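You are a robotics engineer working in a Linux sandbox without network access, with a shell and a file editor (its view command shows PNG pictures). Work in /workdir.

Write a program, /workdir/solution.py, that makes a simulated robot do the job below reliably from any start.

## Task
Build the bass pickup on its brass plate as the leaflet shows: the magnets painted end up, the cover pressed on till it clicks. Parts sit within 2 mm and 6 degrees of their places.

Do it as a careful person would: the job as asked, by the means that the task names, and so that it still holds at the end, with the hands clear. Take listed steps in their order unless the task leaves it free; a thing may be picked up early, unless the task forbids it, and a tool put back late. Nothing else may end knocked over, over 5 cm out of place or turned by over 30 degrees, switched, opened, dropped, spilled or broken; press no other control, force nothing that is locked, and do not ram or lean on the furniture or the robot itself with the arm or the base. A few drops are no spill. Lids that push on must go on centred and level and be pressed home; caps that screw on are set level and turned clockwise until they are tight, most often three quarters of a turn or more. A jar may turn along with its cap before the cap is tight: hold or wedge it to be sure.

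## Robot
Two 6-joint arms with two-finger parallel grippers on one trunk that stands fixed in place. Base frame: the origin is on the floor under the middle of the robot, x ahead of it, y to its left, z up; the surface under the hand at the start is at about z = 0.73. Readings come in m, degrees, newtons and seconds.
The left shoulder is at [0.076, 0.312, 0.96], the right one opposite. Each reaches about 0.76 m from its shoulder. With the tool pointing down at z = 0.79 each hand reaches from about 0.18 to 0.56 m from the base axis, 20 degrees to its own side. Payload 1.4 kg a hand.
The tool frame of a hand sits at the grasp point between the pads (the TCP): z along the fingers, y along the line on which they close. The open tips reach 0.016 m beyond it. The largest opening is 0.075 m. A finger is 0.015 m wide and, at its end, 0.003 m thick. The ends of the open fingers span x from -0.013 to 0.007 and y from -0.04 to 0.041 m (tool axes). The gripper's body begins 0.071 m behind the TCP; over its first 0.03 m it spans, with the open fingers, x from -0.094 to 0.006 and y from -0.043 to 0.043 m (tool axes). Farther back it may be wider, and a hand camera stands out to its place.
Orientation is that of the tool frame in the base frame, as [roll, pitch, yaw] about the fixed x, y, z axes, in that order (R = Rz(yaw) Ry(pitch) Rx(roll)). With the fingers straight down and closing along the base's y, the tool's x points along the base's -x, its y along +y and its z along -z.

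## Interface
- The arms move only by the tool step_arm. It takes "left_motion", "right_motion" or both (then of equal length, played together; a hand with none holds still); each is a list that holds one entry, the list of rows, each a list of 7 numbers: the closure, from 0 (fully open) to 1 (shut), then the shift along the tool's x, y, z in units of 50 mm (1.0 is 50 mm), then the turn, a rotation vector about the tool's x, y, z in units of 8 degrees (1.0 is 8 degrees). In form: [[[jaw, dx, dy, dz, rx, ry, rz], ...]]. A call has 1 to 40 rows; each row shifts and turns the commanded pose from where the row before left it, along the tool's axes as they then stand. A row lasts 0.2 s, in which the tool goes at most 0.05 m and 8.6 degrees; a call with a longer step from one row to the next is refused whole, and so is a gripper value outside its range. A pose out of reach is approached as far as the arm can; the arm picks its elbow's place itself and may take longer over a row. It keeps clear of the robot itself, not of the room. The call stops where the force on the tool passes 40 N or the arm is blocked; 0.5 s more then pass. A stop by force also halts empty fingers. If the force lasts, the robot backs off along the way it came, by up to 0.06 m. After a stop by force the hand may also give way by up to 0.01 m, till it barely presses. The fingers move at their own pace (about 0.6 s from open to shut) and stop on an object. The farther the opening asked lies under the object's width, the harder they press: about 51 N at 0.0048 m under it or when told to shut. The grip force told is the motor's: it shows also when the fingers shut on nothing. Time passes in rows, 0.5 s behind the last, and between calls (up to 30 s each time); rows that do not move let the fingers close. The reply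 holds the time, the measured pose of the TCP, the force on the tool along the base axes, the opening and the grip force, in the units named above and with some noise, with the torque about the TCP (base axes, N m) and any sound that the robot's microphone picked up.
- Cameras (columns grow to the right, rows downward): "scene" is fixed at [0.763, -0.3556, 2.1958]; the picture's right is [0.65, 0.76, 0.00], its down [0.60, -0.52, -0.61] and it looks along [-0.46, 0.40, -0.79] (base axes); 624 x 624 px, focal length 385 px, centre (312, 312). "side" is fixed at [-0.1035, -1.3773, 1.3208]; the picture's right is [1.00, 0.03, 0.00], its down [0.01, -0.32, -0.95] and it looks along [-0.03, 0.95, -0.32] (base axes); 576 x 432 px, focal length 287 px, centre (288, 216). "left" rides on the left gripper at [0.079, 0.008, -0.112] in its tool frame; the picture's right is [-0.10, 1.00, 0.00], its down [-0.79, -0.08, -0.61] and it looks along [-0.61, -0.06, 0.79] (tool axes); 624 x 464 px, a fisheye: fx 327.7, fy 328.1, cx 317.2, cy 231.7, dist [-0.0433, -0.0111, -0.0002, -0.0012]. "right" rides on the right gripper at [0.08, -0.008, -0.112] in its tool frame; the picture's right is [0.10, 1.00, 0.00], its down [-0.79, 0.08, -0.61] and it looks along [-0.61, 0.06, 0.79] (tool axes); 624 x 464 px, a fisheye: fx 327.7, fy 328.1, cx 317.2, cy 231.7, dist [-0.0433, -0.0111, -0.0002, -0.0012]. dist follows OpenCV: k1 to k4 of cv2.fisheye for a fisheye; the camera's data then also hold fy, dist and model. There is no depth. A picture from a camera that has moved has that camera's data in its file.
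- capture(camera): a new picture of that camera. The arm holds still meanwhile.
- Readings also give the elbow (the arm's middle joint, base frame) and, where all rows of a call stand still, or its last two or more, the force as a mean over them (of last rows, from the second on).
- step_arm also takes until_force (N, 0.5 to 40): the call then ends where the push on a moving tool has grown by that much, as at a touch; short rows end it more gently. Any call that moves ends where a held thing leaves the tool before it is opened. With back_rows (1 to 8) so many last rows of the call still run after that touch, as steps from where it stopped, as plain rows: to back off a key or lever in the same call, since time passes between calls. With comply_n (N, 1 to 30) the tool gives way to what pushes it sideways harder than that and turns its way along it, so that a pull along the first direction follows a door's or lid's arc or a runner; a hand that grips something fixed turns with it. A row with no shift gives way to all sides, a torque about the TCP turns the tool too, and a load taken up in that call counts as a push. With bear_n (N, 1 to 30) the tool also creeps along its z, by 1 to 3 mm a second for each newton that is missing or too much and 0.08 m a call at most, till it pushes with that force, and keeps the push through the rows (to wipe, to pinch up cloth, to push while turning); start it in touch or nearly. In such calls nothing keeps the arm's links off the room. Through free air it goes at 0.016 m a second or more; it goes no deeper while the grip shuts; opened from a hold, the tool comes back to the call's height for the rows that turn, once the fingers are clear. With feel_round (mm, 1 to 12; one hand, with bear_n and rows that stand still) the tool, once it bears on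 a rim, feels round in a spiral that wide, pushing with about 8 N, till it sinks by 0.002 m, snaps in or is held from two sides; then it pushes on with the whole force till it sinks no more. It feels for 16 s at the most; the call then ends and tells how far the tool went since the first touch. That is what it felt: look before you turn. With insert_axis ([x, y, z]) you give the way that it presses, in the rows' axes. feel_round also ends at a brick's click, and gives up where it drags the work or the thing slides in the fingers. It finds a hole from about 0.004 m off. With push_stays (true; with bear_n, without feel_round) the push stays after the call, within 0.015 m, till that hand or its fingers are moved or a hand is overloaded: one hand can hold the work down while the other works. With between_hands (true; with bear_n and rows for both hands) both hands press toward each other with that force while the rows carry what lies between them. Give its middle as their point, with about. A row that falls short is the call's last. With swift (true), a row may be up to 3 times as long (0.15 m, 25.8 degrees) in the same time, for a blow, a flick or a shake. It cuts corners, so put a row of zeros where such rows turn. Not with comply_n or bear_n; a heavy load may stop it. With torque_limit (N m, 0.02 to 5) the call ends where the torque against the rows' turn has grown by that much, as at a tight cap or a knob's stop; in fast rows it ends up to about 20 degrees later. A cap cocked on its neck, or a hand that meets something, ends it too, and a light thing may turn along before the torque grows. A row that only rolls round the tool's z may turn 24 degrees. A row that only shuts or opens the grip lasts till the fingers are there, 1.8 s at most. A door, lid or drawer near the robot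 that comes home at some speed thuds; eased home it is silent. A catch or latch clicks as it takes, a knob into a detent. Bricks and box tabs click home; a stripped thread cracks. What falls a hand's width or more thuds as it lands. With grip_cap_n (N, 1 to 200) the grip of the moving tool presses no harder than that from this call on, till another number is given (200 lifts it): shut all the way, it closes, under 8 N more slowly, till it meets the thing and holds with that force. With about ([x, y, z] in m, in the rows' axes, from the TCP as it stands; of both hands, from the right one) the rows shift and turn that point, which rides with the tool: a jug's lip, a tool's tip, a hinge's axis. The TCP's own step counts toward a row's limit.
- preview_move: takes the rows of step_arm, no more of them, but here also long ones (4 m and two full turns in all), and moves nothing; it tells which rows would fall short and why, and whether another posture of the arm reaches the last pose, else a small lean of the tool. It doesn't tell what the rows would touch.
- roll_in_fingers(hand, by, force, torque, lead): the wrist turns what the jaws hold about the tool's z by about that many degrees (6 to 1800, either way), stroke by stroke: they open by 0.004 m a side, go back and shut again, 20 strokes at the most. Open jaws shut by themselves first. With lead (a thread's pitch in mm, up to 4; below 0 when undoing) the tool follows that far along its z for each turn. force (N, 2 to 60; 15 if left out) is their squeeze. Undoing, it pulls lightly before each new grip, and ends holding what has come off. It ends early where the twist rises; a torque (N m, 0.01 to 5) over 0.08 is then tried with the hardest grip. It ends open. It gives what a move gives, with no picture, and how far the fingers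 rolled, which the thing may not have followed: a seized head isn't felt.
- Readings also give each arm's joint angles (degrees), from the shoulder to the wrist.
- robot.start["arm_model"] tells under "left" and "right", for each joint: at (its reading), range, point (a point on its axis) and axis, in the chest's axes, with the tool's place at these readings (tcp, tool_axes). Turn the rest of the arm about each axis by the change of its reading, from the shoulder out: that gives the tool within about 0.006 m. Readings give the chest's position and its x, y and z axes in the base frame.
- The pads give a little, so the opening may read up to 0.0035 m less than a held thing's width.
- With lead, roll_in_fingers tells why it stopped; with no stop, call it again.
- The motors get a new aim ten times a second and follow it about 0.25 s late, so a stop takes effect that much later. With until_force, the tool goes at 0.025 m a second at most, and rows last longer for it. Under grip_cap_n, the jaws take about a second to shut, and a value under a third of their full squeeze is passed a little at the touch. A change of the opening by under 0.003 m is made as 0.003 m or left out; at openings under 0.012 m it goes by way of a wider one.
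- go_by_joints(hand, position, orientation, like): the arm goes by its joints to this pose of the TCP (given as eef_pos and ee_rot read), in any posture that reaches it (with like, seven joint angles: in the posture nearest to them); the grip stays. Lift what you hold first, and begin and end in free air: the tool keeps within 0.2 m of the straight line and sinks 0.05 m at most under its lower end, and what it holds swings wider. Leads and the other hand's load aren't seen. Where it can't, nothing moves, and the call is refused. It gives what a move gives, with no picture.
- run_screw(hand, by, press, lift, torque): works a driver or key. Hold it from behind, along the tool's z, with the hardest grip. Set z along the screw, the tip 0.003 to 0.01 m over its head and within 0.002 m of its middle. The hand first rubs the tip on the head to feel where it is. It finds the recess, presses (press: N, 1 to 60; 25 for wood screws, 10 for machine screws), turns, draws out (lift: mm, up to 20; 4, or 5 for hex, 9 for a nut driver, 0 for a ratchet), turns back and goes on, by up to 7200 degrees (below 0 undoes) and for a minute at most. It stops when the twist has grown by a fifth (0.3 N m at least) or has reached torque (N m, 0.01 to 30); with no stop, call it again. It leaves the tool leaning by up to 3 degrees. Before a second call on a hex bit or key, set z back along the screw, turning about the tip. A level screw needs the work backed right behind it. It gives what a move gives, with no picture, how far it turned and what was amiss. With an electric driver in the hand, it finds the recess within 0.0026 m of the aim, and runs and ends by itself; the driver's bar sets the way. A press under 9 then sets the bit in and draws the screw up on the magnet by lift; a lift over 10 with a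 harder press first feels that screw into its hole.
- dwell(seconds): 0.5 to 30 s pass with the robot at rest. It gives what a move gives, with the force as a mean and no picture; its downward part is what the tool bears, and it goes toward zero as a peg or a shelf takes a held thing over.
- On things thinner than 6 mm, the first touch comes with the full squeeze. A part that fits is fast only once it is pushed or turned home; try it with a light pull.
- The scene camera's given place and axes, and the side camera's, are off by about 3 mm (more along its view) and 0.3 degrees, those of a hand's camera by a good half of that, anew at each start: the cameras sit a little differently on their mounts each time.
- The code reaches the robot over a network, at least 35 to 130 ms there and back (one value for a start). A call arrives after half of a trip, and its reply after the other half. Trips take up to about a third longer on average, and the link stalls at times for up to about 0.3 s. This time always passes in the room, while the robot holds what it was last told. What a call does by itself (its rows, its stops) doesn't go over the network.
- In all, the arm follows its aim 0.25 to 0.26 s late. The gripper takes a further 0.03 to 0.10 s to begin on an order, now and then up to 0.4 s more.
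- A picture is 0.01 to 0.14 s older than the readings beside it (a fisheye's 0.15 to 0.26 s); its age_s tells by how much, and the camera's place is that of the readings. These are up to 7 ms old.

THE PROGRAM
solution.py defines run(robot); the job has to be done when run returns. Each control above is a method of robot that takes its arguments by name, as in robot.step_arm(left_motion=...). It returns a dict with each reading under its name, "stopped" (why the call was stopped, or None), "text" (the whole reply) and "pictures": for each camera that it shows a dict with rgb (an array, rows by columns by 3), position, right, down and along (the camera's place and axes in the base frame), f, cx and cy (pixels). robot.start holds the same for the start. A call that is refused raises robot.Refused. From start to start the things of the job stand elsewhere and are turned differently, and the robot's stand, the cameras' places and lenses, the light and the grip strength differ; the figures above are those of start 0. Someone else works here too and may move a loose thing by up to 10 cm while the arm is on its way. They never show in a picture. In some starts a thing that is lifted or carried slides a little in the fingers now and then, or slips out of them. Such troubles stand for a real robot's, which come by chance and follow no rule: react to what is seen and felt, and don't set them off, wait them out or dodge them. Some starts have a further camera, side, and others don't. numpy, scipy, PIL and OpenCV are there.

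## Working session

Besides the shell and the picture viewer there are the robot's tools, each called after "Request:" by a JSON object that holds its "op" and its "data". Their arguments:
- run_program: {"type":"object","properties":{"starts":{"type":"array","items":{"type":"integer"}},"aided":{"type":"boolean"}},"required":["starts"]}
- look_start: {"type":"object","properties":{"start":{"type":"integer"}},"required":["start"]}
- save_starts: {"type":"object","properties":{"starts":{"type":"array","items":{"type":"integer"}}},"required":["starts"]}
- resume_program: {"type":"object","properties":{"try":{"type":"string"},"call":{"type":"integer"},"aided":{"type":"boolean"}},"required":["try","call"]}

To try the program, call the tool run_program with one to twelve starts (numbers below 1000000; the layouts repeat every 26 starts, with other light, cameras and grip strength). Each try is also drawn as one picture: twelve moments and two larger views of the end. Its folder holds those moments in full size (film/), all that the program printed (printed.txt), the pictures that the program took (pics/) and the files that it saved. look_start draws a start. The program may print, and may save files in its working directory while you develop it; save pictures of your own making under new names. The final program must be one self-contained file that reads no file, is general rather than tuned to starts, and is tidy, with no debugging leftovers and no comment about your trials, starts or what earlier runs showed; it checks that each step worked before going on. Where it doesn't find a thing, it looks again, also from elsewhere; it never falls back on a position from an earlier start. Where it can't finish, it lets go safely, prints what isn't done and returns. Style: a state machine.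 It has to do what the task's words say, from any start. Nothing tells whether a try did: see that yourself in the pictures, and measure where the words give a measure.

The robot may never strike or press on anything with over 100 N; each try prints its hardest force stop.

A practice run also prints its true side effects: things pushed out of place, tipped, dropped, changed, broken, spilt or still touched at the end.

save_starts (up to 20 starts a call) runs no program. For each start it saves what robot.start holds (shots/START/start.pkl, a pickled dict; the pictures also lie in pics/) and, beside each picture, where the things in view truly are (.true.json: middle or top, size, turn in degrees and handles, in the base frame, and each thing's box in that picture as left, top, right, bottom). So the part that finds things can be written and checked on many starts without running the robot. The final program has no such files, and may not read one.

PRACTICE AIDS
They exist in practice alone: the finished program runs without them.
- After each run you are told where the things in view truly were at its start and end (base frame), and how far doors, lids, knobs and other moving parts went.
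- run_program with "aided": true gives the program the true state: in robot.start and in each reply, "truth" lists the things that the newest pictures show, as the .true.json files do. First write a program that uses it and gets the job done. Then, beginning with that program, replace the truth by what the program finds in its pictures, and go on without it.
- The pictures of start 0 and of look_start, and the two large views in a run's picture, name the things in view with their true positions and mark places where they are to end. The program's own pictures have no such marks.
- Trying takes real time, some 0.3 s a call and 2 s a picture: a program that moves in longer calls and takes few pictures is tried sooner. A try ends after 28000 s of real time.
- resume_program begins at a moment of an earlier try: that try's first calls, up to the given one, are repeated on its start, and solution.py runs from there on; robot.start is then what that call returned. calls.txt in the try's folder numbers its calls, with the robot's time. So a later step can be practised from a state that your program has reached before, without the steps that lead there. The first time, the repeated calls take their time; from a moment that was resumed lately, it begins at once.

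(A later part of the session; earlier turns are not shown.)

```bash
cd /workdir; cut -c1-300 runs/012_start9/log.txt | sed -e 's/board:\([0-9/]*\),.*,\([0-9/]*\) /b:\2 /' | grep -v "^  settle" | cut -c1-250 | head -80
```

```text
STATE 0 t0 find_kit 
STATE 13 t19 survey 
STATE 13 t19 choose 
  parts plate(0.0 0.0 2.6 y-0.0 t0.0) cover(-52.2 -134.7 16.7 y2.9 t0.3) coil(10.0 -135.1 14.0 y-4.7 t1.8) coil(86.1 -185.3 14.0 y29.6 t2.4) leaflet 168.8 magnets 8
STATE 13 t19 approach right coil(10.0 -135.1 14.0 y-4.7 t1.8) pitch -24 open 35 spin 0
 look 18 r ok corr [-0.29 12.97  0.4  -0.16 -0.8  -0.3 ] op 35.1 b:57/57 plate:53/55  
 look 21 r ok corr [ 0.75  0.92  0.53  0.09 -0.02  0.19] op 35.1 b:98/98 plate:37/38  
STATE 21 t31 grasp 
 look 27 r ok corr [ 0.18  0.09 -0.23 -0.01  0.12 -0.01] op 21.0 b:152/152  
STATE 28 t38 carry 
 look 31 r ok corr [-0.43 -0.08 -0.61  0.05 -0.05 -0.02] op 21.0 b:154/190 plate:40/40 load coil(6.1 -134.7 46.2 y-5.0 t1.2) [ 3.39 -0.02  8.22] 
 look 34 r ok corr [ 4.6  -4.73 -2.57 -0.23  0.24  0.07] op 21.0 b:230/230 coil:106/124 plate:51/54 load coil(16.5 -5.5 45.5 y-0.1 t0.6) [ 3.4  -0.02  8.25] 
STATE 34 t44 insert 
 look 38 r ok corr [ 0.98 -0.67 -0.48 -0.05 -0.04 -0.1 ] op 21.0 board:248/248,248/248 coil:120/124 plate:49/51 load coil(12.6 -1.5 24.7 y-0.2 t0.2) [ 3.39 -0.04  8.22] 
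 look 45 r ok corr [ 0.04 -0.05 -0.74  0.01  0.04 -0.02] op 21.0 board:250/251,250/251 coil:124/124 plate:63/70 load coil(10.7 0.1 21.0 y-0.0 t0.2) [ 3.4  -0.04  8.22] 
  LINED coil h 5.4 aside [0 0] off [-0.51  0.08  4.39 -0.02  0.19  0.08]
 look 48 r ok corr [-0.63  1.56 -0.27  0.05 -0.07  0.25] op 21.0 board:249/249,249/249 coil:117/124 plate:53/56 load coil(11.5 0.4 20.6 y0.0 t0.2) [ 3.42 -0.04  8.17] 
  IN False coil off [ 0.28  0.34  4.05  0.09 -0.19  0.08] F [ 0.6 -0.6 -0.7]
   TEXT 49 None ['the right tool went since the first touch: [-0.0001, 0.0001, 0.0006]']
  SEEK feel 17.9
 look 51 r ok corr [ 0.43 -1.    2.1   0.15 -0.02 -0.19] op 21.0 board:247/249,248/249 coil:124/124 plate:64/69 load coil(11.3 0.4 17.7 y1.3 t1.4) [ 3.45 -0.04  8.2 ] 
  IN True coil off [0.02 0.41 1.11 1.39 0.01 0.74] F [-2.9 -0.7  5.8]
STATE 51 t74 release 
 look 55 r ok corr [-0.44  0.02 -2.12 -0.02 -0.02  0.06] op 26.9 board:248/249,248/249 coil:133/141 plate:59/68  
STATE 55 t78 choose 
  parts plate(-0.1 0.2 2.6 y0.5 t0.0) cover(-51.8 -135.1 16.5 y2.9 t0.3) coil(11.5 0.6 16.8 y0.6 t0.2)* coil(85.9 -184.9 14.3 y29.6 t0.2) leaflet 168.8 magnets 8
STATE 55 t78 approach right coil(85.9 -184.9 14.3 y29.6 t0.2) pitch -24 open 35 spin -180
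 look 60 r ok corr [ 1.07  2.17  0.95  0.19  0.04 -0.03] op 34.9 board:40/40,40/40 coil:152/152  
 look 63 r ok corr [ 0.27  2.24  0.3   0.04 -0.05  0.24] op 34.9 board:36/36,36/36 coil:150/152  
STATE 63 t92 grasp 
 look 72 r ok corr [ 0.26 -0.84 -0.71  0.02 -0.07  0.11] op 21.0 board:39/40,39/40 cover:62/62 coil:120/128  
 look 80 r ok corr [-0.26 -0.73  0.28  0.03  0.   -0.12] op 20.8 board:37/38,37/38 coil:123/128  
 look 88 r ok corr [ 0.18 -0.2   0.02  0.    0.06 -0.07] op 21.0 board:43/44,43/44 coil:120/129  
 look 96 r ok corr [-0.03  0.42 -0.54  0.01  0.04  0.15] op 20.8 board:46/46,46/46 coil:121/130  
STATE 98 t124 carry 
 look 101 r ok corr [-0.16 -0.28 -0.2  -0.03 -0.1  -0.03] op 34.7 b:17/152 load coil(80.3 -186.9 44.6 y29.8 t0.7) [ 8.49  0.2  19.43] UNSEEN 
 look 104 r ok corr [-0.17  1.45 -0.19  0.09 -0.07  0.15] op 34.7 b:76/79 plate:38/46 load coil(-13.2 1.2 33.0 y-179.8 t1.7) [ 8.49  0.2  19.43] UNSEEN 
STATE 104 t136 insert 
 look 107 r ok corr [ 0.06  0.51  0.28 -0.12 -0.01 -0.06] op 34.7 b:79/83 plate:33/44 load coil(-13.0 -0.1 34.5 y-179.4 t0.2) [ 8.49  0.2  19.43] UNSEEN 
 look 110 r ok corr [ 0.03  0.25  0.36 -0.06  0.02  0.07] op 34.7 b:78/78 plate:43/51 load coil(-12.6 0.0 34.2 y-179.5 t0.2) [ 8.49  0.2  19.43] UNSEEN 
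  LINED coil h 15.0 aside [-0.9  0. ] off [-1.25 -0.2  17.64 -0.18  0.16  0.17]
 look 115 r ok corr [ 0.13 -0.61  0.06  0.03 -0.11  0.02] op 34.7 b:80/80 plate:55/65 load coil(-10.7 -0.2 25.3 y-179.5 t0.3) [ 8.49  0.2  19.43] UNSEEN 
 look 119 r ok corr [ 0.61 -1.41 -0.34 -0.07 -0.04 -0.18] op 34.7 b:80/80 plate:57/66 load coil(-10.8 -1.0 23.5 y-179.6 t0.2) [ 8.49  0.2  19.43] UNSEEN 
  LINED coil h 5.4 aside [0 0] off [ 0.46 -1.13  6.93 -0.22  0.11 -0.35]
 look 122 r ok corr [ 0.05 -0.35 -0.15  0.09  0.05  0.  ] op 34.7 b:79/82 plate:60/67 load coil(-10.0 -0.8 20.9 y-179.5 t0.2) [ 8.49  0.2  19.43] UNSEEN 
  IN True coil off [ 1.36 -0.94  4.28 -0.13 -0.11 -0.21] F [-0.5  0.4  0.6]
  IN True coil off [ 1.36 -0.94  4.28 -0.13 -0.11 -0.21] F [-0.5  0.4  0.6]
STATE 122 t149 release 
 look 126 r ok corr [-0.37  0.39 -0.43 -0.   -0.02  0.11] op 27.1 b:13/152 plate:63/74  ['GONE coil(-11.3 0.1 16.6 y0.7 t0.0)']
STATE 126 t153 choose 
  parts plate(-0.1 0.2 2.6 y0.7 t0.0) cover(-52.1 -135.2 16.1 y2.9 t0.7) coil(11.1 0.7 16.8 y0.4 t0.2)* leaflet 168.8 magnets 8
STATE 126 t153 survey 
 look 130 r ok corr [-1.25  1.59  1.06 -0.02 -0.1   0.17] op 74.8 b:81/151  
STATE 130 t159 choose 
  parts plate(-0.1 0.2 2.6 y0.7 t0.0) cover(-51.9 -135.0 15.6 y3.0 t2.3) coil(11.1 0.7 16.8 y0.4 t0.2)* coil(82.6 -187.0 14.0 y30.2 t0.5) leaflet 168.8 magnets 8
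STATE 130 t159 approach right coil(82.6 -187.0 14.0 y30.2 t0.5) pitch -24 open 35 spin -180
 look 134 r ok corr [ 0.14 -0.48  0.17 -0.04 -0.   -0.11] op 34.7 board:38/38,38/38 coil:152/152  
 look 137 r ok corr [ 0.56  0.91  0.19 -0.01  0.03  0.09] op 34.7 board:34/34,34/34 coil:151/152  
STATE 137 t173 grasp 
 look 146 r ok corr [-0.13 -0.39 -0.56 -0.01 -0.05 -0.05] op 21.0 b:96/130  
 look 153 r ok corr [ 0.07  0.1  -0.28 -0.03 -0.01 -0.01] op 21.0 board:51/51,51/51 coil:123/130  
STATE 154 t189 carry 
 look 157 r ok corr [-0.2   0.62 -0.04 -0.19  0.03  0.09] op 21.0 board:56/56,64/64 coil:113/130 load coil(77.9 -188.6 44.7 y30.4 t0.8) [ 8.36  0.04 17.25] 
 look 160 r ok corr [-0.47 -0.31 -0.07  0.2  -0.07  0.12] op 21.0 b:105/105 load coil(-14.4 -0.9 29.0 y-179.5 t2.3) [ 8.35  0.05 17.28] 
STATE 160 t200 insert 
 look 163 r ok corr [-0.05  0.41 -0.38 -0.08  0.01  0.09] op 21.0 b:85/85 plate:31/34 load coil(-12.3 -0.5 35.2 y-179.5 t0.3) [ 8.35  0.05 17.33] 
 look 170 r ok corr [ 0.03  0.04  0.22  0.05 -0.03  0.03] op 21.0 b:83/85 plate:36/38 load coil(-11.9 -1.2 33.5 y-179.6 t0.1) [ 8.32  0.04 17.35] 
  LINED coil h 15.0 aside [-0.9  0. ] off [-0.47 -1.26 16.93  0.02  0.08 -0.1 ]
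 look 174 r ok corr [ 0.22 -1.22 -0.12 -0.11  0.   -0.18] op 21.0 b:84/85 plate:41/44 load coil(-11.2 -1.0 25.2 y-179.7 t0.0) [ 8.33  0.03 17.31] 
 look 181 r ok corr [ 0.17 -0.16 -0.22  0.01  0.07  0.1 ] op 21.0 b:84/84 plate:45/47 load coil(-11.2 0.5 23.0 y-179.5 t0.3) [ 8.35  0.01 17.24] 
  LINED coil h 5.4 aside [0 0] off [ 0.28  0.39  6.41  0.23 -0.21  0.07]
 look 184 r ok corr [ 0.34 -0.2   0.75  0.03 -0.15 -0.03] op 21.0 b:84/84 plate:45/47 load coil(-11.2 0.5 22.9 y-179.5 t0.5) [ 8.34  0.01 17.27] 
  IN False coil off [ 0.3   0.44  6.3   0.34 -0.43 -0.04] F [-0.3 -0.4  1.8]
   TEXT 185 None ['the right tool went since the first touch: [-0.0001, -0.0002, -0.0009]']
  SEEK feel 17.6
 look 187 r ok corr [ 0.47 -1.56  1.46  0.31 -0.11 -0.05] op 21.0 b:84/84 plate:45/47 load coil(-11.1 -0.2 22.8 y179.9 t4.5) [ 8.35  0.01 17.26] 
  IN False coil off [ 0.7   0.33  6.21  3.3  -3.12 -0.6 ] F [-0.4 -3.8  6.3]
 look 191 r ok corr [-0.31 -1.61 -0.72 -0.14  0.06  0.04] op 21.0 b:126/126 load coil(-26.6 -2.0 24.5 y-179.2 t3.3) [ 8.34  0.03 17.28] 
 look 193 r ok corr [ 0.03  0.04 -0.   -0.    0.01  0.01] op 21.0 b:126/126 load coil(-26.5 -2.0 24.5 y-179.2 t3.3) [ 8.35  0.03 17.26] 
  LINED coil h 15.0 aside [-0.9  0. ] off [-16.08  -2.8    7.89  -2.17   2.47   0.4 ]
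```

```bash
cd /workdir && for s in 0 1; do echo == $s; cut -c1-260 runs/012_start$s/log.txt | tail -22; done
```

```text
== 0
 look 18 r ok corr [32.74 -8.49 -6.98 -0.06 -2.28 -0.19] op 35.0 board:10/163,..63..,169/175 coil:152/152  
 look 21 r ok corr [ 2.23  1.05 -0.68 -0.06  0.1  -0.12] op 35.0 board:144/157,..63..,145/155 coil:137/152  
STATE 21 t34 grasp 
  settle 2 True [-1.28 -0.38 -0.19 -0.07 -0.22 -0.05] aim-read [1.2 1.1 4.1] F [-0.3  0.1 -0.4]
  settle 2 True [-0.47 -0.47 -0.37 -0.06  0.23  0.2 ] aim-read [ 0.2 -0.5 -1.3] F [-1.  -2.1  0.6]
 look 29 r ok corr [-1.37  0.99  0.41 -0.06 -0.01  0.25] op 20.7 board:142/156,..63..,143/158 coil:113/122 plate:31/33  
STATE 30 t43 carry 
 look 33 r ok corr [-0.5   1.23 -0.72  0.09  0.02 -0.05] op 20.7 board:160/164,159/163 coil:113/122 load coil(-94.7 132.6 47.3 y-10.8 t1.4) [-0.65 -0.24  9.08] 
 look 36 r ok corr [-11.12   1.95   3.82   0.84  -0.03  -0.16] op 20.7 board:27/288,..12..,287/295 coil:114/122 plate:65/75 load coil(-1.1 1.1 51.4 y-0.3 t0.7) [-0.67 -0.23  9.1 ] 
STATE 36 t49 insert 
  settle 2 True [-0.36 -0.35 -0.03 -0.07 -0.04 -0.02] aim-read [ 1.2 -0.9  0.1] F [-1.7 -0.6 -0.2]
 look 41 r ok corr [-1.37  0.31  0.11  0.05 -0.    0.12] op 20.7 board:251/261,250/261 coil:115/122 plate:64/75 load coil(10.3 0.5 25.3 y0.1 t0.0) [-0.55 -0.25  8.91] 
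  settle 2 True [ 0.3   0.02 -0.04  0.06  0.   -0.2 ] aim-read [ 1.3 -0.5 -0.5] F [ 3.6  1.3 -0.9]
 look 45 r ok corr [-0.35 -0.13 -0.43  0.05  0.06 -0.04] op 20.7 board:242/257,242/257 coil:115/122 plate:60/74 load coil(10.8 -0.2 23.2 y0.1 t0.0) [-0.49 -0.25  8.8 ] 
  LINED coil h 5.4 aside [0 0] off [-0.58 -0.25  6.58 -0.03  0.04  0.18]
 look 48 r ok corr [-0.39  0.02  0.03 -0.03  0.    0.02] op 20.7 board:237/248,237/248 coil:115/122 plate:58/70 load coil(11.6 -0.4 16.9 y0.1 t0.1) [-0.39 -0.27  8.66] 
  IN True coil off [ 0.28 -0.49  0.32 -0.07  0.08  0.14] F [0.  0.1 1. ]
  IN True coil off [ 0.28 -0.49  0.32 -0.07  0.08  0.14] F [0.  0.1 1. ]
STATE 48 t58 release 
 look 52 r ok corr [-0.1  -0.17 -1.09  0.02  0.05 -0.02] op 26.8 board:240/259,240/259 coil:134/141 plate:67/80  
STATE 52 t62 choose 
  parts plate(0.3 0.1 2.6 y-0.0 t0.0) coil(11.7 -0.5 17.1 y-0.1 t0.2)* coil(-87.7 -229.1 7.5 y14.0 t7.3) cover(-8.6 -228.3 12.5 y-93.2 t12.3) leaflet 183.1 magnets 8
== 1
STATE 25 t44 grasp 
  settle 2 True [ 0.23  0.1  -0.72  0.01  0.04  0.06] aim-read [ 0.2  1.5 -1.3] F [-2.8 -1.   1. ]
  settle 4 False [-1.21 -0.34 -0.07  0.09  0.08 -0.19] aim-read [-0.2  1.5  0.1] F [ 0.8 -0.1 -0.2]
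 look 35 r ok corr [-0.05 -0.03  0.01 -0.    0.1   0.06] op 20.9 board:314/346,..63..,315/347 cover:183/192 coil:116/122 plate:35/70  
STATE 36 t55 carry 
 look 39 r ok corr [ 0.16 -0.13 -0.06 -0.03 -0.01 -0.05] op 20.9 board:338/363,341/366 coil:110/122 cover:200/204 plate:55/84 load coil(-19.0 -239.9 45.6 y-64.0 t1.0) [-0.66 -0.11  9.86] 
 look 42 r ok corr [ 2.92 -0.85 -1.87 -0.28 -0.17  0.22] op 20.9 board:114/281,272/280,272/278 coil:115/122 plate:47/62 load coil(12.7 -4.3 45.9 y-0.1 t0.8) [-0.55 -0.11  9.7 ] 
STATE 42 t61 insert 
  settle 3 False [ 0.44  1.86  2.95  0.3  -0.25  0.02] aim-read [1.1 4.6 7. ] F [-5.6 -1.6 -0.5]
 look 48 r ok corr [-0.55  1.33  0.53  0.2  -0.04 -0.06] op 20.9 board:245/255,246/256 coil:116/122 plate:60/73 load coil(10.2 -0.5 22.5 y-0.1 t0.2) [-0.58 -0.12  9.76] 
  settle 5 False [ 0.78  0.65  1.58  0.04 -0.07 -0.09] aim-read [1.4 3.5 5.7] F [-1.  -0.7 -0.6]
 look 55 r ok corr [-0.03  0.19  0.08  0.08  0.07 -0.03] op 20.9 board:244/253,243/253 coil:116/122 plate:62/73 load coil(10.5 -0.4 22.1 y-0.1 t0.2) [-0.48 -0.12  9.6 ] 
  LINED coil h 5.4 aside [0 0] off [-0.56 -0.44  5.5  -0.01  0.22 -0.02]
 look 58 r ok corr [-0.13  0.65  0.63 -0.01 -0.06  0.13] op 20.9 board:241/251,241/251 coil:116/122 plate:57/71 load coil(11.1 -0.1 19.0 y-0.1 t0.2) [-0.5  -0.11  9.62] 
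  IN False coil off [-0.07 -0.41  2.36  0.18 -0.13 -0.23] F [-1.9 -0.5 -0.1]
  SEEK spiral 7.3
 look 61 r ok corr [-0.06 -0.45 -0.43  0.   -0.01 -0.09] op 20.9 board:239/248,238/248 coil:116/122 plate:60/71 load coil(11.7 -0.3 17.5 y-0.3 t0.5) [-0.43 -0.12  9.49] 
  IN True coil off [ 0.18 -0.57  0.86  0.17 -0.43  0.07] F [ 2.1  1.3 -0.3]
STATE 61 t82 release 
 look 65 r ok corr [-0.23 -0.17  0.1  -0.01  0.05  0.04] op 26.6 board:251/263,252/263 coil:146/152 plate:72/83  
STATE 65 t86 choose 
  parts plate(0.3 0.3 2.6 y-0.3 t0.0) cover(-12.7 -122.5 16.3 y25.8 t0.4) coil(11.8 -0.3 17.2 y-0.3 t0.2)* coil(106.6 -108.7 10.0 y-74.4 t9.0) leaflet 101.9 magnets 8
```

```bash
cd /workdir && cat > dev/lg.sh <<'E'
#!/bin/bash
# compact log
sed -E -e 's/ (board|cover|coil|plate|red|blue|held):([0-9/]+,(\.\.[0-9]+\.\.,)?)*([0-9/]+)/ \1:\4/g' -e 's/ +/ /g' runs/$1*/log.txt
E
chmod +x dev/lg.sh; for s in 11 6; do echo == $s; dev/lg.sh 012_start$s | grep -E "approach|LINED|IN |SEEK|TEXT|LOST|GONE|Trace" | uniq | cut -c1-150; done
```

```text
== 11
STATE 13 t18 approach right coil(37.7 -166.3 14.0 y-19.8 t1.4) pitch -24 open 35 spin 0
 LINED coil h 5.4 aside [0 0] off [ 1.1 0.93 9.01 -0.14 -0.2 0.04]
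 IN True coil off [-0.01 0.28 0.82 -0.22 -0.16 -0.01] F [-1.5 -0.2 0. ]
STATE 54 t61 approach left coil(-103.7 130.8 11.2 y-16.4 t19.4) pitch -24 open 35 spin 0
 LINED coil h 15.0 aside [-0.9 0. ] off [-1.09 -0.45 16.9 0.01 -0.06 -0.06]
 LINED coil h 5.4 aside [0 0] off [-0.2 -0.62 6.63 0.2 0.12 -0.09]
 IN False coil off [ 0.92 -1.13 6.61 -0.1 -0.16 -0.23] F [-1.3 1. 0.7]
 SEEK spiral 7.3
 IN False coil off [ 1.63 -2. 6.55 -0.58 -0.26 -0. ] F [ 1.4 -0.1 0.6]
 LINED coil h 15.0 aside [-0.9 0. ] off [-0.22 0.19 17.26 -0.29 -0.28 -0.07]
 LINED coil h 5.4 aside [0 0] off [-0.38 0.37 6.83 0.6 0.13 -0.1 ]
 IN False coil off [-0.17 0.19 6.57 0.23 0.09 -0.05] F [-3. 0.6 0.6]
 SEEK spiral 7.3
 IN False coil off [ 1.72 -1.2 6.59 -0.53 0.25 0.04] F [0.8 0.5 1.8]
 LINED coil h 15.0 aside [-0.9 0. ] off [-3. 0.44 12.78 0.33 -0.04 0.1 ]
 LINED coil h 5.4 aside [0 0] off [-0.55 0.23 7.5 -0.12 0.18 0.03]
 IN False coil off [ 0.32 0.02 6.54 -0.48 -0.1 -0.02] F [0.5 0.2 0.9]
 TEXT 157 None ['the left tool went since the first touch: [-0.0001, 0.0001, -0.001]']
 SEEK feel 18.3
 IN False coil off [ 1.4 -0.05 5.9 -3.33 -3.86 0.93] F [-0.4 2.2 6.3]
 LINED coil h 15.0 aside [-0.9 0. ] off [-10.11 4.15 7.22 1.74 1.7 -0.07]
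 LINED coil h 5.4 aside [0 0] off [-5.77 0.07 6.17 0.68 1.05 -0.45]
 IN False coil off [-4.97 -0.83 5.88 0.42 0.76 -0.47] F [-0.1 0.5 0.3]
 TEXT 175 None ['the left tool went since the first touch: [-0.0014, 0.0002, -0.0005]']
 SEEK feel 17.8
 IN False coil off [-2.59 -2.72 5.51 -0.43 -5.04 -1.26] F [ 0. -0.9 7.1]
 LINED coil h 15.0 aside [-0.9 0. ] off [-17.29 8.7 3.27 2.96 3.55 0.07]
 LINED coil h 5.4 aside [0 0] off [-11.47 7.36 2.25 1.88 2.69 -0.22]
 IN True coil off [-11.49 7.35 2.23 1.81 2.74 -0.2 ] F [-2.2 0.6 1.3]
 look 196 l ok corr [-0.09 0.63 -0.54 -0.08 -0.02 0. ] op 26.9 board:216/218 coil:14/141 plate:40/70 ['GONE coil(-11.2 -0.3 16.6 y0.1 t0.0)']
STATE 211 t261 approach right coil(-18.1 4.2 14.1 y6.9 t1.0) pitch -24 open 27 spin 0
 TEXT 212 None ["left hand out of reach, approached as far as the arm can: row 3 (row 3: the arm can't take that pose from this posture; short by 0.00
 LINED coil h 15.0 aside [-0.9 0. ] off [-0.6 -1.21 16.62 0.12 0.05 -0.03]
 LINED coil h 5.4 aside [0 0] off [ 0.11 -0.84 4.89 -0.11 0.22 -0.36]
 IN False coil off [ 0.06 -0.83 4.92 -0.09 0.32 -0.39] F [ 0.4 -0.2 0.8]
 TEXT 263 None ['the right tool went since the first touch: [0.0, -0.0001, -0.0009]']
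 SEEK feel 18.2
 IN False coil off [ 0.85 0.43 4.64 2.71 -2.95 -0.53] F [-0.8 -0.8 6.4]
 LINED coil h 15.0 aside [-0.9 0. ] off [-5.86 -3.73 7.5 -1.84 1.15 -0.68]
 LINED coil h 5.4 aside [0 0] off [-3.11 -3.33 6.9 -1.13 0.94 0.01]
 IN False coil off [-1.41 -2.02 6.55 -0.77 0.54 0.04] F [ 0.1 -0.5 2.1]
 TEXT 281 None ['the right tool went since the first touch: [0.0001, 0.0002, -0.001]']
 SEEK feel 17.6
 IN True coil off [ 0.13 -0.02 4.58 2.74 -2.41 0.46] F [-1.4 -1.4 6.7]
STATE 287 t365 approach left red(-24.0 115.0 19.5 y-0.0 t0.0) pitch 28 open 24 spin 0
 LINED red h 14.0 aside [-0.86 -1.23] off [ 5.34 -2.28 13.95 0.27 -0.03 0.68]
 IN False red off [ 8.8 -4.55 13.35 -0.22 -0.78 0.73] F [0.4 0.5 2.3]
 TEXT 320 None ['the left tool went since the first touch: [-0.0002, 0.0, -0.0003]']
 SEEK feel 18.3
 IN False red off [13.51 -7.42 13.95 -3.93 -7.73 -0.35] F [ 0.7 -1.1 7.4]
 LINED red h 14.0 aside [0 0] off [-0.22 0.68 13.05 0.54 0.6 -0.06]
 IN False red off [ 0.68 -0.05 12.29 0.11 0.01 -0.01] F [ 2.3 -0.7 3.6]
 TEXT 334 stopped in row 2 (left hand): it sank and bears again, or is held from two sides; the commanded pose is now the measured one ['the left tool
 SEEK feel 3.4
 IN True red off [ 1.75 -0.96 6.2 -0.22 -0.27 0.09] F [-0.2 0.5 -0.5]
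STATE 340 t446 approach left red(-24.0 147.0 19.5 y-0.0 t0.0) pitch 28 open 24 spin 0
 LINED red h 14.0 aside [ 0. -0.] off [-0.65 -1.02 17.13 -0.02 0.2 -0.09]
 IN True red off [ 1.01 -0.67 7.6 -0.07 -0.05 0.03] F [-0.7 0.7 0.9]
STATE 380 t490 approach left red(24.0 83.0 19.5 y-0.0 t0.0) pitch -24 open 24 spin -140
 LINED red h 14.0 aside [2.48 0.34] off [ 2.9 0.93 16.33 -0.13 -0.02 0.09]
 IN False red off [ 5.19 -0.47 12.69 -0.68 -0.46 0.02] F [-1.2 -0.4 1.7]
 TEXT 416 None ['the left tool went since the first touch: [-0.0004, 0.0001, -0.0003]']
 SEEK feel 18.6
 IN False red off [ 8.35 -3.87 13.61 -7.27 -5.04 0.53] F [-0.6 -0.8 6.9]
 LINED red h 14.0 aside [0 0] off [-1.97 5.54 12.92 1.65 1.21 0.49]
 IN False red off [-1.96 5.2 12.88 0.46 1.28 0.17] F [ 0.6 -0.2 5.3]
 TEXT 430 None ['the left tool went since the first touch: [0.0001, -0.0001, -0.0002]']
 SEEK feel 16.9
 IN False red off [-1.82 4.5 12.53 -1.48 0.88 -0.82] F [-0.8 0.6 6.5]
 LINED red h 14.0 aside [0 0] off [-2.29 3.11 12.35 0.83 0.49 -0.01]
 IN False red off [-2. 2.42 12.37 0.22 0.58 0.06] F [-1.4 0.8 4.5]
 SEEK spiral 7.3
 IN False red off [-1.03 -0.24 12.32 -1.16 0.49 -0.18] F [1.9 0. 5.3]
 LINED red h 14.0 aside [0 0] off [-2. 1.31 12.51 0.91 0.39 -0.07]
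 IN False red off [-1.96 0.63 12.49 0.62 0.34 0.03] F [ 2.7 -0.1 4.4]
 SEEK spiral 7.2
 IN False red off [-1.69 -0.37 12.41 0.05 0.23 -0.32] F [ 2.5 -0.6 3.7]
 LINED red h 14.0 aside [0 0] off [-3.93 0.86 12.48 1. 0.74 -0.24]
 IN False red off [-3.16 -1.05 12.24 0.18 0.43 -0.07] F [ 2.6 -0.8 3. ]
 SEEK spiral 7.4
 IN False red off [-2.67 -1.14 12.16 -0.15 0.34 -0. ] F [1. 0.2 3.5]
== 6
STATE 13 t18 approach right coil(9.5 -135.4 14.0 y-4.6 t2.1) pitch -24 open 35 spin 0
 LINED coil h 5.4 aside [0 0] off [-1.62 -0.53 5.84 0.14 0.05 0.07]
 IN True coil off [-0.33 0.05 0.6 0.28 -0.22 0.01] F [-3. -1.2 -0.5]
STATE 50 t60 approach left coil(77.2 -3.0 13.5 y47.8 t0.0) pitch 36 open 35 spin 0
 TEXT 51 None ['right hand out of reach, approached as far as the arm can: row 5 (row 5: joint 6 at its end (1 is at the shoulder); short by 0.01 m an
 LINED coil h 15.0 aside [-0.9 0. ] off [-0.85 0.26 16. -0.02 0. -0.02]
 LINED coil h 5.4 aside [0 0] off [-0.06 -0.09 6.6 0.01 0.03 -0.01]
 IN False coil off [ 0.28 -0.32 5.12 -0.05 0.19 0.06] F [-0.9 1.1 -0.6]
 TEXT 98 None ['the left tool went since the first touch: [0.0003, -0.0002, -0.0006]']
 SEEK feel 18.3
 IN False coil off [ 1.16 -1.14 4.82 0.03 -1.27 0.39] F [-1. 1.2 6.5]
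 LINED coil h 15.0 aside [-0.9 0. ] off [-8.07 2.68 6.65 1.45 0.89 -0.02]
 LINED coil h 5.4 aside [0 0] off [-1.19 2.22 7.82 1.06 0.03 -0.14]
 IN False coil off [ 0.15 2.04 6.17 0.83 -0.15 -0.1 ] F [-1.9 1.2 0.7]
 TEXT 116 None ['the left tool went since the first touch: [0.0004, -0.0002, -0.0007]']
 SEEK feel 18.4
 IN False coil off [ 1.21 0.43 5.26 0.32 0.74 -0.62] F [-0.4 1. 6.7]
 LINED coil h 15.0 aside [-0.9 0. ] off [ 0.76 0.69 5.15 0.71 -0.2 -0.34]
 LINED coil h 5.4 aside [0 0] off [-2.12 2.83 6.3 1. 0.17 0.05]
 IN False coil off [-2.16 2.5 5.99 0.73 0.13 -0.06] F [ 1. -1.1 0.2]
 SEEK spiral 7.8
 IN True coil off [-2.63 8.06 0.83 1.01 0.81 0.42] F [ 1.9 0.1 -1.4]
STATE 140 t190 approach left red(-24.0 115.0 19.5 y-0.0 t0.0) pitch -24 open 24 spin 140
 LINED red h 14.0 aside [0.64 1.36] off [ 0.32 0.71 13.08 0.4 -0.09 -0.26]
 IN False red off [ 0.21 0.63 12.73 0.47 -0.31 -0.34] F [-3.1 1.2 2.5]
 SEEK spiral 7.2
 IN True red off [-0.02 -0.13 5.27 0.55 -0.27 -0.55] F [1.2 0.1 2. ]
STATE 180 t242 approach left red(-24.0 147.0 19.5 y-0.0 t0.0) pitch -24 open 24 spin -160
 LINED red h 14.0 aside [ 0.94 -0.35] off [ 0.68 0.55 14.36 0.09 0.2 0.33]
 IN True red off [ 0.05 0.25 7.53 -0.16 0.29 0.33] F [ 1. -0.5 1.9]
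STATE 216 t282 approach left red(24.0 83.0 19.5 y-0.0 t0.0) pitch -24 open 24 spin -20
 LINED red h 14.0 aside [-0.17 -1.99] off [-3.88 -0.17 10.99 0.65 0.66 -0.37]
 IN True red off [-4.21 -0.22 7.02 0.64 0.74 -0.37] F [0.9 1.6 0.7]
STATE 250 t318 approach left red(24.0 179.0 19.5 y-0.0 t0.0) pitch -24 open 24 spin -20
 LINED red h 14.0 aside [ 1.8 -1.73] off [ 0.5 -1.25 13.89 0.21 0.27 -0.17]
 IN False red off [ 2.16 -3.37 13.9 -0.49 0.02 -0.26] F [-1.1 1.1 3.4]
 TEXT 284 None ['the left tool went since the first touch: [-0.0002, 0.0001, -0.0005]']
 SEEK feel 17.2
 IN False red off [ 3.43 -6.49 13.96 -6. -2.84 -0.91] F [-0.3 0.2 6.7]
 LINED red h 14.0 aside [0 0] off [-1.93 0.95 13.72 0.12 0.34 -0.17]
 IN False red off [-1.93 0.85 13.63 -0.02 0.24 -0.33] F [-1.2 0.2 5.4]
 TEXT 301 None ['the left tool went since the first touch: [0.0001, 0.0, -0.0004]']
 SEEK feel 16.9
 IN False red off [-1.29 -0.2 13.36 -2.58 -0.72 0.66] F [-0.3 3.2 7.9]
 LINED red h 14.0 aside [0 0] off [-1.75 -0.07 13.19 0.14 0.32 -0.06]
 IN False red off [-1.72 -0.09 13.05 -0.05 0.32 -0.06] F [-0.6 0.5 4.2]
 SEEK spiral 7.2
 IN False red off [-1.21 -1.57 12.92 -1.38 0.55 -0.01] F [2. 0.3 5.3]
 LINED red h 14.0 aside [0 0] off [-2.92 0.99 12.61 1.33 0.45 -0.36]
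 IN False red off [-2.89 1.04 12.53 1.31 0.53 -0.45] F [ 0.7 -0.1 4. ]
 TEXT 332 None ['the left tool went since the first touch: [-0.0003, 0.0002, -0.0007]']
 SEEK feel 17.2
 IN False red off [-1.73 -0.74 11.9 -2.96 -2.95 -1.11] F [-0.5 -0.5 6.7]
 LINED red h 14.0 aside [0 0] off [-8.58 9.7 4.8 1.76 2.12 0.35]
 IN True red off [-8.54 9.68 4.73 1.76 2.11 0.35] F [-2.2 1.2 1.9]
STATE 347 t460 approach left blue(-24.0 83.0 17.5 y-0.0 t0.0) pitch -24 open 24 spin 140
 TEXT 363 None ["left hand out of reach, approached as far as the arm can: row 23 (row 23: the arm can't take that pose from this posture; short by 0.
 TEXT 366 None ["left hand out of reach, approached as far as the arm can: row 2 (row 2: the arm can't take that pose from this posture; short by 0.00
 look 368 l LOST corr [ 5.4 -3.44 6.4 -0.86 -1.53 -0. ] op 8.3 board:179/238 held:8/14 load blue(-49.5 62.5 13.3 y-160.0 t13.1) [ 4.48 -0.59 10.66] UN
 look 370 l LOST corr [ 0.01 -0.01 0.03 -0. 0. -0. ] op 8.3 board:179/238 held:8/14 load blue(-49.5 62.5 13.3 y-160.0 t13.1) [ 4.48 -0.59 10.66] UNSEE
 LINED blue h 14.0 aside [2.5 0.11] off [-58.71 87.46 -6.38 -13.75 -0.38 59.61]
 look 373 l LOST corr [-0.91 -1.08 -2.49 0.07 0.12 -0.19] op 8.3 board:192/249 held:7/14 load blue(-49.4 62.1 32.4 y-160.2 t13.6) [ 4.48 -0.59 10.66] 
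 IN False blue off [-58.53 86.96 12.69 -14.24 -0.54 59.44] F [-0.1 -0.3 -0.8]
 TEXT 374 None ['the left tool went since the first touch: [0.0, 0.0001, -0.0001]']
 SEEK feel 19.4
 look 376 l LOST corr [ 0. 0. 0. 0. -0.01 0.1 ] op 8.3 board:190/232 held:7/14 load blue(-48.7 60.0 11.8 y-162.6 t16.0) [ 4.48 -0.59 10.66] UNSEEN 
 IN True blue off [-56.48 85. -7.66 -16.07 -4.79 57.54] F [ 0.3 -1.1 7.3]
 look 380 l LOST corr [ 0.08 -0.03 0. -0. 0. 0. ] op 15.2 board:150/185 
STATE 380 t518 approach left blue(-24.0 179.0 17.5 y-0.0 t0.0) pitch -24 open 24 spin -180
 LINED blue h 14.0 aside [-0. -0.] off [-2.67 4.15 14.06 -0.68 0.54 0.66]
 IN False blue off [-1.15 3.19 14.04 -1.01 0.14 0.48] F [0.5 0. 3.2]
 SEEK spiral 7.8
 IN False blue off [ 1.96 1.42 13.95 -1.89 -0.36 0.69] F [2. 0.9 2.7]
 TEXT 413 None ["left hand out of reach, approached as far as the arm can: row 2 (row 2: the arm can't take that pose from this posture; short by 0.00
 TEXT 414 None ["left hand out of reach, approached as far as the arm can: row 1 (row 1: the arm can't take that pose from this posture; short by 0.00
 look 422 l LOST corr [ 3.11 -2.53 9.37 -0.42 -1.04 -0.2 ] op 8.3 board:157/274 held:8/14 load blue(19.2 25.8 54.6 y179.6 t4.4) [ 3.08 -0.19 11.45] UN
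 LINED blue h 14.0 aside [0 0] off [ 9.13 -2.1 34.51 0.04 -4.35 -0.45]
 IN False blue off [ 9.01 -2.65 13.49 -2.12 -3.64 0.12] F [ 1.7 -0.8 3.4]
 TEXT 426 None ['the left tool went since the first touch: [-0.0002, -0.0002, -0.0003]']
 SEEK feel 17.8
 IN False blue off [ 9.75 -3.68 13.96 -5.39 -7.23 -0.81] F [ 0.8 -0.3 7.2]
 TEXT 431 None ["left hand out of reach, approached as far as the arm can: row 1 (row 1: the arm can't take that pose from this posture; short by 0.00
 TEXT 432 None ["left hand out of reach, approached as far as the arm can: row 3 (row 3: the arm can't take that pose from this posture; short by 0.00
 TEXT 433 None ["left hand out of reach, approached as far as the arm can: row 1 (row 1: the arm can't take that pose from this posture; short by 0.00
 TEXT 436 None ["left hand out of reach, approached as far as the arm can: row 1 (row 1: the arm can't take that pose from this posture; short by 0.00
 TEXT 437 None ["left hand out of reach, approached as far as the arm can: row 2 (row 2: the arm can't take that pose from this posture; short by 0.00
 TEXT 438 None ["left hand out of reach, approached as far as the arm can: row 1 (row 1: the arm can't take that pose from this posture; short by 0.00
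 LINED blue h 14.0 aside [0 0] off [-10.34 2.76 12.44 0.42 1.79 -0.02]
 IN False blue off [-10.3 2.58 12.44 -0.28 2.21 0.09] F [-4.6 1.4 7. ]
 SEEK spiral 7.9
 IN False blue off [-9.9 1.93 12.49 -1.09 2.17 0.47] F [-0.8 0.9 7. ]
 TEXT 449 None ["left hand out of reach, approached as far as the arm can: row 1 (row 1: the arm can't take that pose from this posture; short by 0.00
 TEXT 451 None ["left hand out of reach, approached as far as the arm can: row 1 (row 1: the arm can't take that pose from this posture; short by 0.00
 TEXT 452 None ["left hand out of reach, approached as far as the arm can: row 1 (row 1: the arm can't take that pose from this posture; short by 0.00
 TEXT 455 None ["left hand out of reach, approached as far as the arm can: row 1 (row 1: the arm can't take that pose from this posture; short by 0.00
 TEXT 456 None ["left hand out of reach, approached as far as the arm can: row 2 (row 2: the arm can't take that pose from this posture; short by 0.00
 TEXT 457 None ["left hand out of reach, approached as far as the arm can: row 1 (row 1: the arm can't take that pose from this posture; short by 0.00
 TEXT 458 None ["left hand out of reach, approached as far as the arm can: row 1 (row 1: the arm can't take that pose from this posture; short by 0.00
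 TEXT 459 None ["left hand out of reach, approached as far as the arm can: row 2 (row 2: the arm can't take that pose from this posture; short by 0.00
 LINED blue h 14.0 aside [0 0] off [-10.44 1.63 12.17 -0.09 1.25 -0.13]
 IN False blue off [-10.27 1.63 11.89 -0.1 1.2 -0.52] F [0.9 1.5 6.5]
 TEXT 465 None ['the left tool went since the first touch: [-0.008, 0.0004, -0.0003]']
 SEEK feel 10.1
 IN False blue off [-13.09 2.27 11.55 0.3 -8.65 1.4 ] F [2.6 0.8 7.8]
 look 472 l LOST corr [-14.36 2.47 -16.58 -0.76 5.06 0.03] op 8.3 board:163/258 held:8/14 load blue(-2.4 31.4 43.6 y-179.3 t3.9) [ 2.31 -0.2 12.52] UN
 LINED blue h 14.0 aside [0 0] off [-16.33 0.82 11.89 -2.54 5.4 -1.02]
 IN False blue off [-16.72 0.24 11.82 -2.7 5.59 -1.17] F [-3.6 2.9 9.7]
 TEXT 478 None ['the left tool went since the first touch: [-0.0094, 0.0048, -0.0004]']
 SEEK feel 12.8
 IN False blue off [-15.43 -0.06 11.01 -1.47 1.82 -4.6 ] F [-0.3 -1.5 8. ]
```

```bash
cd /workdir && dev/lg.sh 012_start4 | grep -v "^ settle" | cut -c1-200 | head -60
```

```text
STATE 0 t0 find_kit 
STATE 13 t19 survey 
STATE 13 t19 choose 
 parts plate(0.0 0.0 2.6 y-0.0 t0.0) cover(-51.7 -135.1 15.4 y3.0 t1.6) coil(-52.7 -223.1 9.4 y73.5 t21.9) coil(-110.5 101.5 8.6 y36.0 t7.5) leaflet 175.9 magnets 8
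STATE 13 t19 approach right coil(-52.7 -223.1 9.4 y73.5 t21.9) pitch 28 open 35 spin -180
 look 18 r ok corr [ 2.58 3.13 -4.72 0.13 0.32 0.06] op 35.1 board:225/246 cover:186/204 coil:146/152 plate:83/108 
 look 21 r ok corr [ 0.07 0.7 0.41 0.05 -0.02 0.07] op 35.1 board:207/231 cover:188/204 coil:142/152 plate:75/108 
STATE 21 t33 choose 
 parts plate(0.2 -0.1 2.6 y0.0 t0.0) cover(-52.0 -134.9 15.7 y2.8 t0.5) coil(-53.5 -222.8 10.6 y73.2 t16.2) coil(-110.5 101.5 8.6 y36.0 t7.5) leaflet 175.9 magnets 8
STATE 21 t33 approach right coil(-53.5 -222.8 10.6 y73.2 t16.2) pitch 28 open 35 spin -180
 look 26 r ok corr [ 0.2 0.1 -0.44 0.02 0.04 -0.01] op 35.1 board:244/264 cover:179/204 coil:147/152 plate:81/108 
 look 29 r ok corr [-0.45 1.24 -0.57 -0.06 0.11 0.26] op 35.1 board:210/225 cover:192/204 coil:144/152 plate:74/106 
STATE 29 t44 grasp 
 look 38 r ok corr [ 0. 0.54 0.15 -0.07 0.1 0.02] op 20.6 board:163/168 cover:182/204 coil:106/122 plate:65/85 
STATE 39 t53 carry 
 look 42 r ok corr [-0.23 0.3 -0.12 0.02 -0.06 0.01] op 20.6 board:231/251 coil:107/124 cover:182/204 plate:82/108 load coil(-57.4 -224.1 49.5 y73.2 t15.5) [-1.06 -0.03 11.57] 
 look 45 r ok corr [-1.33 -6.99 -1.67 -0.32 0.56 0.01] op 20.6 board:253/263 coil:126/152 plate:65/81 load coil(9.8 -9.1 44.1 y179.2 t1.0) [-1.08 -0.01 11.61] 
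STATE 45 t61 insert 
 look 48 r ok corr [-0.31 -0.16 0.28 -0.02 0.01 -0.04] op 20.6 board:232/248 coil:104/152 plate:62/75 load coil(11.3 -0.4 25.5 y180.0 t0.3) [-1.13 -0.04 11.68] 
 look 55 r ok corr [ 0.35 -0.28 -0.46 0.03 -0.01 -0. ] op 20.6 board:233/250 coil:105/152 plate:55/75 load coil(11.5 0.6 24.5 y179.9 t0.3) [-1.19 -0.05 11.78] 
 LINED coil h 5.4 aside [0 0] off [0.57 0.9 7.94 0.21 0.17 0. ]
 look 58 r ok corr [-0.04 0.09 0.43 -0.01 -0.06 0.03] op 20.6 board:230/243 coil:103/152 plate:44/59 load coil(12.8 1.7 22.0 y179.9 t0.3) [-1.11 -0.02 11.68] 
 IN False coil off [ 1.99 2.12 5.36 0.25 -0.24 -0.05] F [ 0.3 -0.2 0. ]
 TEXT 59 None ['the right tool went since the first touch: [0.0004, -0.0009, -0.0005]']
 SEEK feel 17.3
 look 61 r ok corr [ 2.03 0.37 1.76 0.19 -0.17 -0. ] op 20.6 board:239/254 coil:100/152 plate:43/57 load coil(13.8 1.4 22.7 y-179.4 t5.4) [-1.15 -0.08 10.94] 
 IN False coil off [ 3.79 1.5 6.14 -0.41 -5.37 0.86] F [-1.1 -1.3 5.5]
 look 65 r ok corr [ 0.45 3.15 0.09 -0.13 -0.23 0.27] op 20.6 board:234/250 coil:60/152 plate:58/72 load coil(10.3 -1.2 17.4 y-179.9 t1.1) [-0.89 -0.07 10.53] 
 look 68 r ok corr [0.44 0.57 0.06 0.01 0.04 0.1 ] op 20.6 board:231/249 coil:55/152 plate:60/71 load coil(10.5 -1.2 17.4 y-179.9 t0.9) [-0.87 -0.11 10.49] 
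 LINED coil h 5.4 aside [0 0] off [-0.35 -1.1 0.8 -0.83 -0.28 0.11]
 look 71 r ok corr [ 0.11 -0.43 0.12 -0.01 0. -0.02] op 20.6 board:232/248 coil:55/152 plate:60/71 load coil(10.5 -1.3 17.5 y-179.9 t0.9) [-0.85 -0.11 10.44] 
 IN True coil off [-0.33 -1.16 0.84 -0.84 -0.24 0.12] F [-0.8 -0.1 0.8]
 IN True coil off [-0.33 -1.16 0.84 -0.84 -0.24 0.12] F [-0.8 -0.1 0.8]
STATE 71 t97 release 
 look 75 r ok corr [ 2.62 -0.23 -0.13 -0.05 0.2 0.2 ] op 26.7 board:229/251 coil:104/152 plate:60/94 ['GONE coil(10.9 -0.3 16.6 y0.0 t0.0)']
STATE 75 t101 choose 
 parts plate(-0.4 -0.3 2.6 y0.0 t0.0) cover(-51.8 -134.8 15.5 y2.9 t0.6) coil(-115.9 107.8 7.8 y35.2 t17.5) leaflet 175.9 magnets 8
STATE 75 t101 survey 
 look 80 r ok corr [ 2.94 5.21 2.48 0.15 -0.36 0.28] op 75.1 board:71/71 cover:120/141 
 look 84 r ok corr [3.9 4.42 1.04 0.3 0.04 0.07] op 75.1 board:341/377 cover:191/204 coil:128/152 plate:70/108 
 look 88 r ok corr [ 0.86 2.86 -2.71 0.31 -0.08 -0.13] op 75.1 board:248/289 cover:172/202 plate:84/108 
 look 94 l ok corr [ 2.06 4.02 -1.47 0.25 0.69 0.41] op 75.1 board:206/215 cover:182/204 plate:57/77 
 look 98 l ok corr [-1.29 2.62 -0.57 -0.66 -0.55 0.15] op 75.1 board:192/212 plate:52/62 
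 look 102 l LOST corr [0. 0. 0. 0. 0. 0.] op 75.1 board:185/233 
 look 106 l ok corr [ 4.28 4.38 -1.33 0.29 0.07 0.25] op 75.1 board:277/284 coil:24/102 plate:82/85 
 look 110 l ok corr [ 0.86 0.55 0.75 0.23 -0.06 -0.01] op 75.1 board:316/333 coil:15/78 plate:50/53 
 look 115 r ok corr [-0.35 2.66 0.69 0.18 0.09 0.07] op 75.1 board:34/34 
 look 120 l ok corr [ 0.86 -6.69 1.11 -0.08 0.09 -0.31] op 75.1 board:85/89 coil:26/139 
 look 125 r LOST corr [ 0.03 -0. -0.08 -0.05 0.08 -0.04] op 75.1 board:257/314 
 look 130 l ok corr [ 2.94 1.27 -2.49 0.02 -0.32 0.23] op 75.1 board:240/250 cover:202/204 coil:41/99 plate:56/56 
 look 134 l LOST corr [-0. -0.1 0. 0. 0. 0. ] op 75.1 board:187/229 
 look 139 r ok corr [-4.23 -1.01 0.28 -0.02 0.23 0.32] op 75.1 board:25/25 
 look 145 l ok corr [-2.3 -1.05 -0.46 -0.43 0.15 -0.09] op 75.1 board:156/171 coil:26/152 
```

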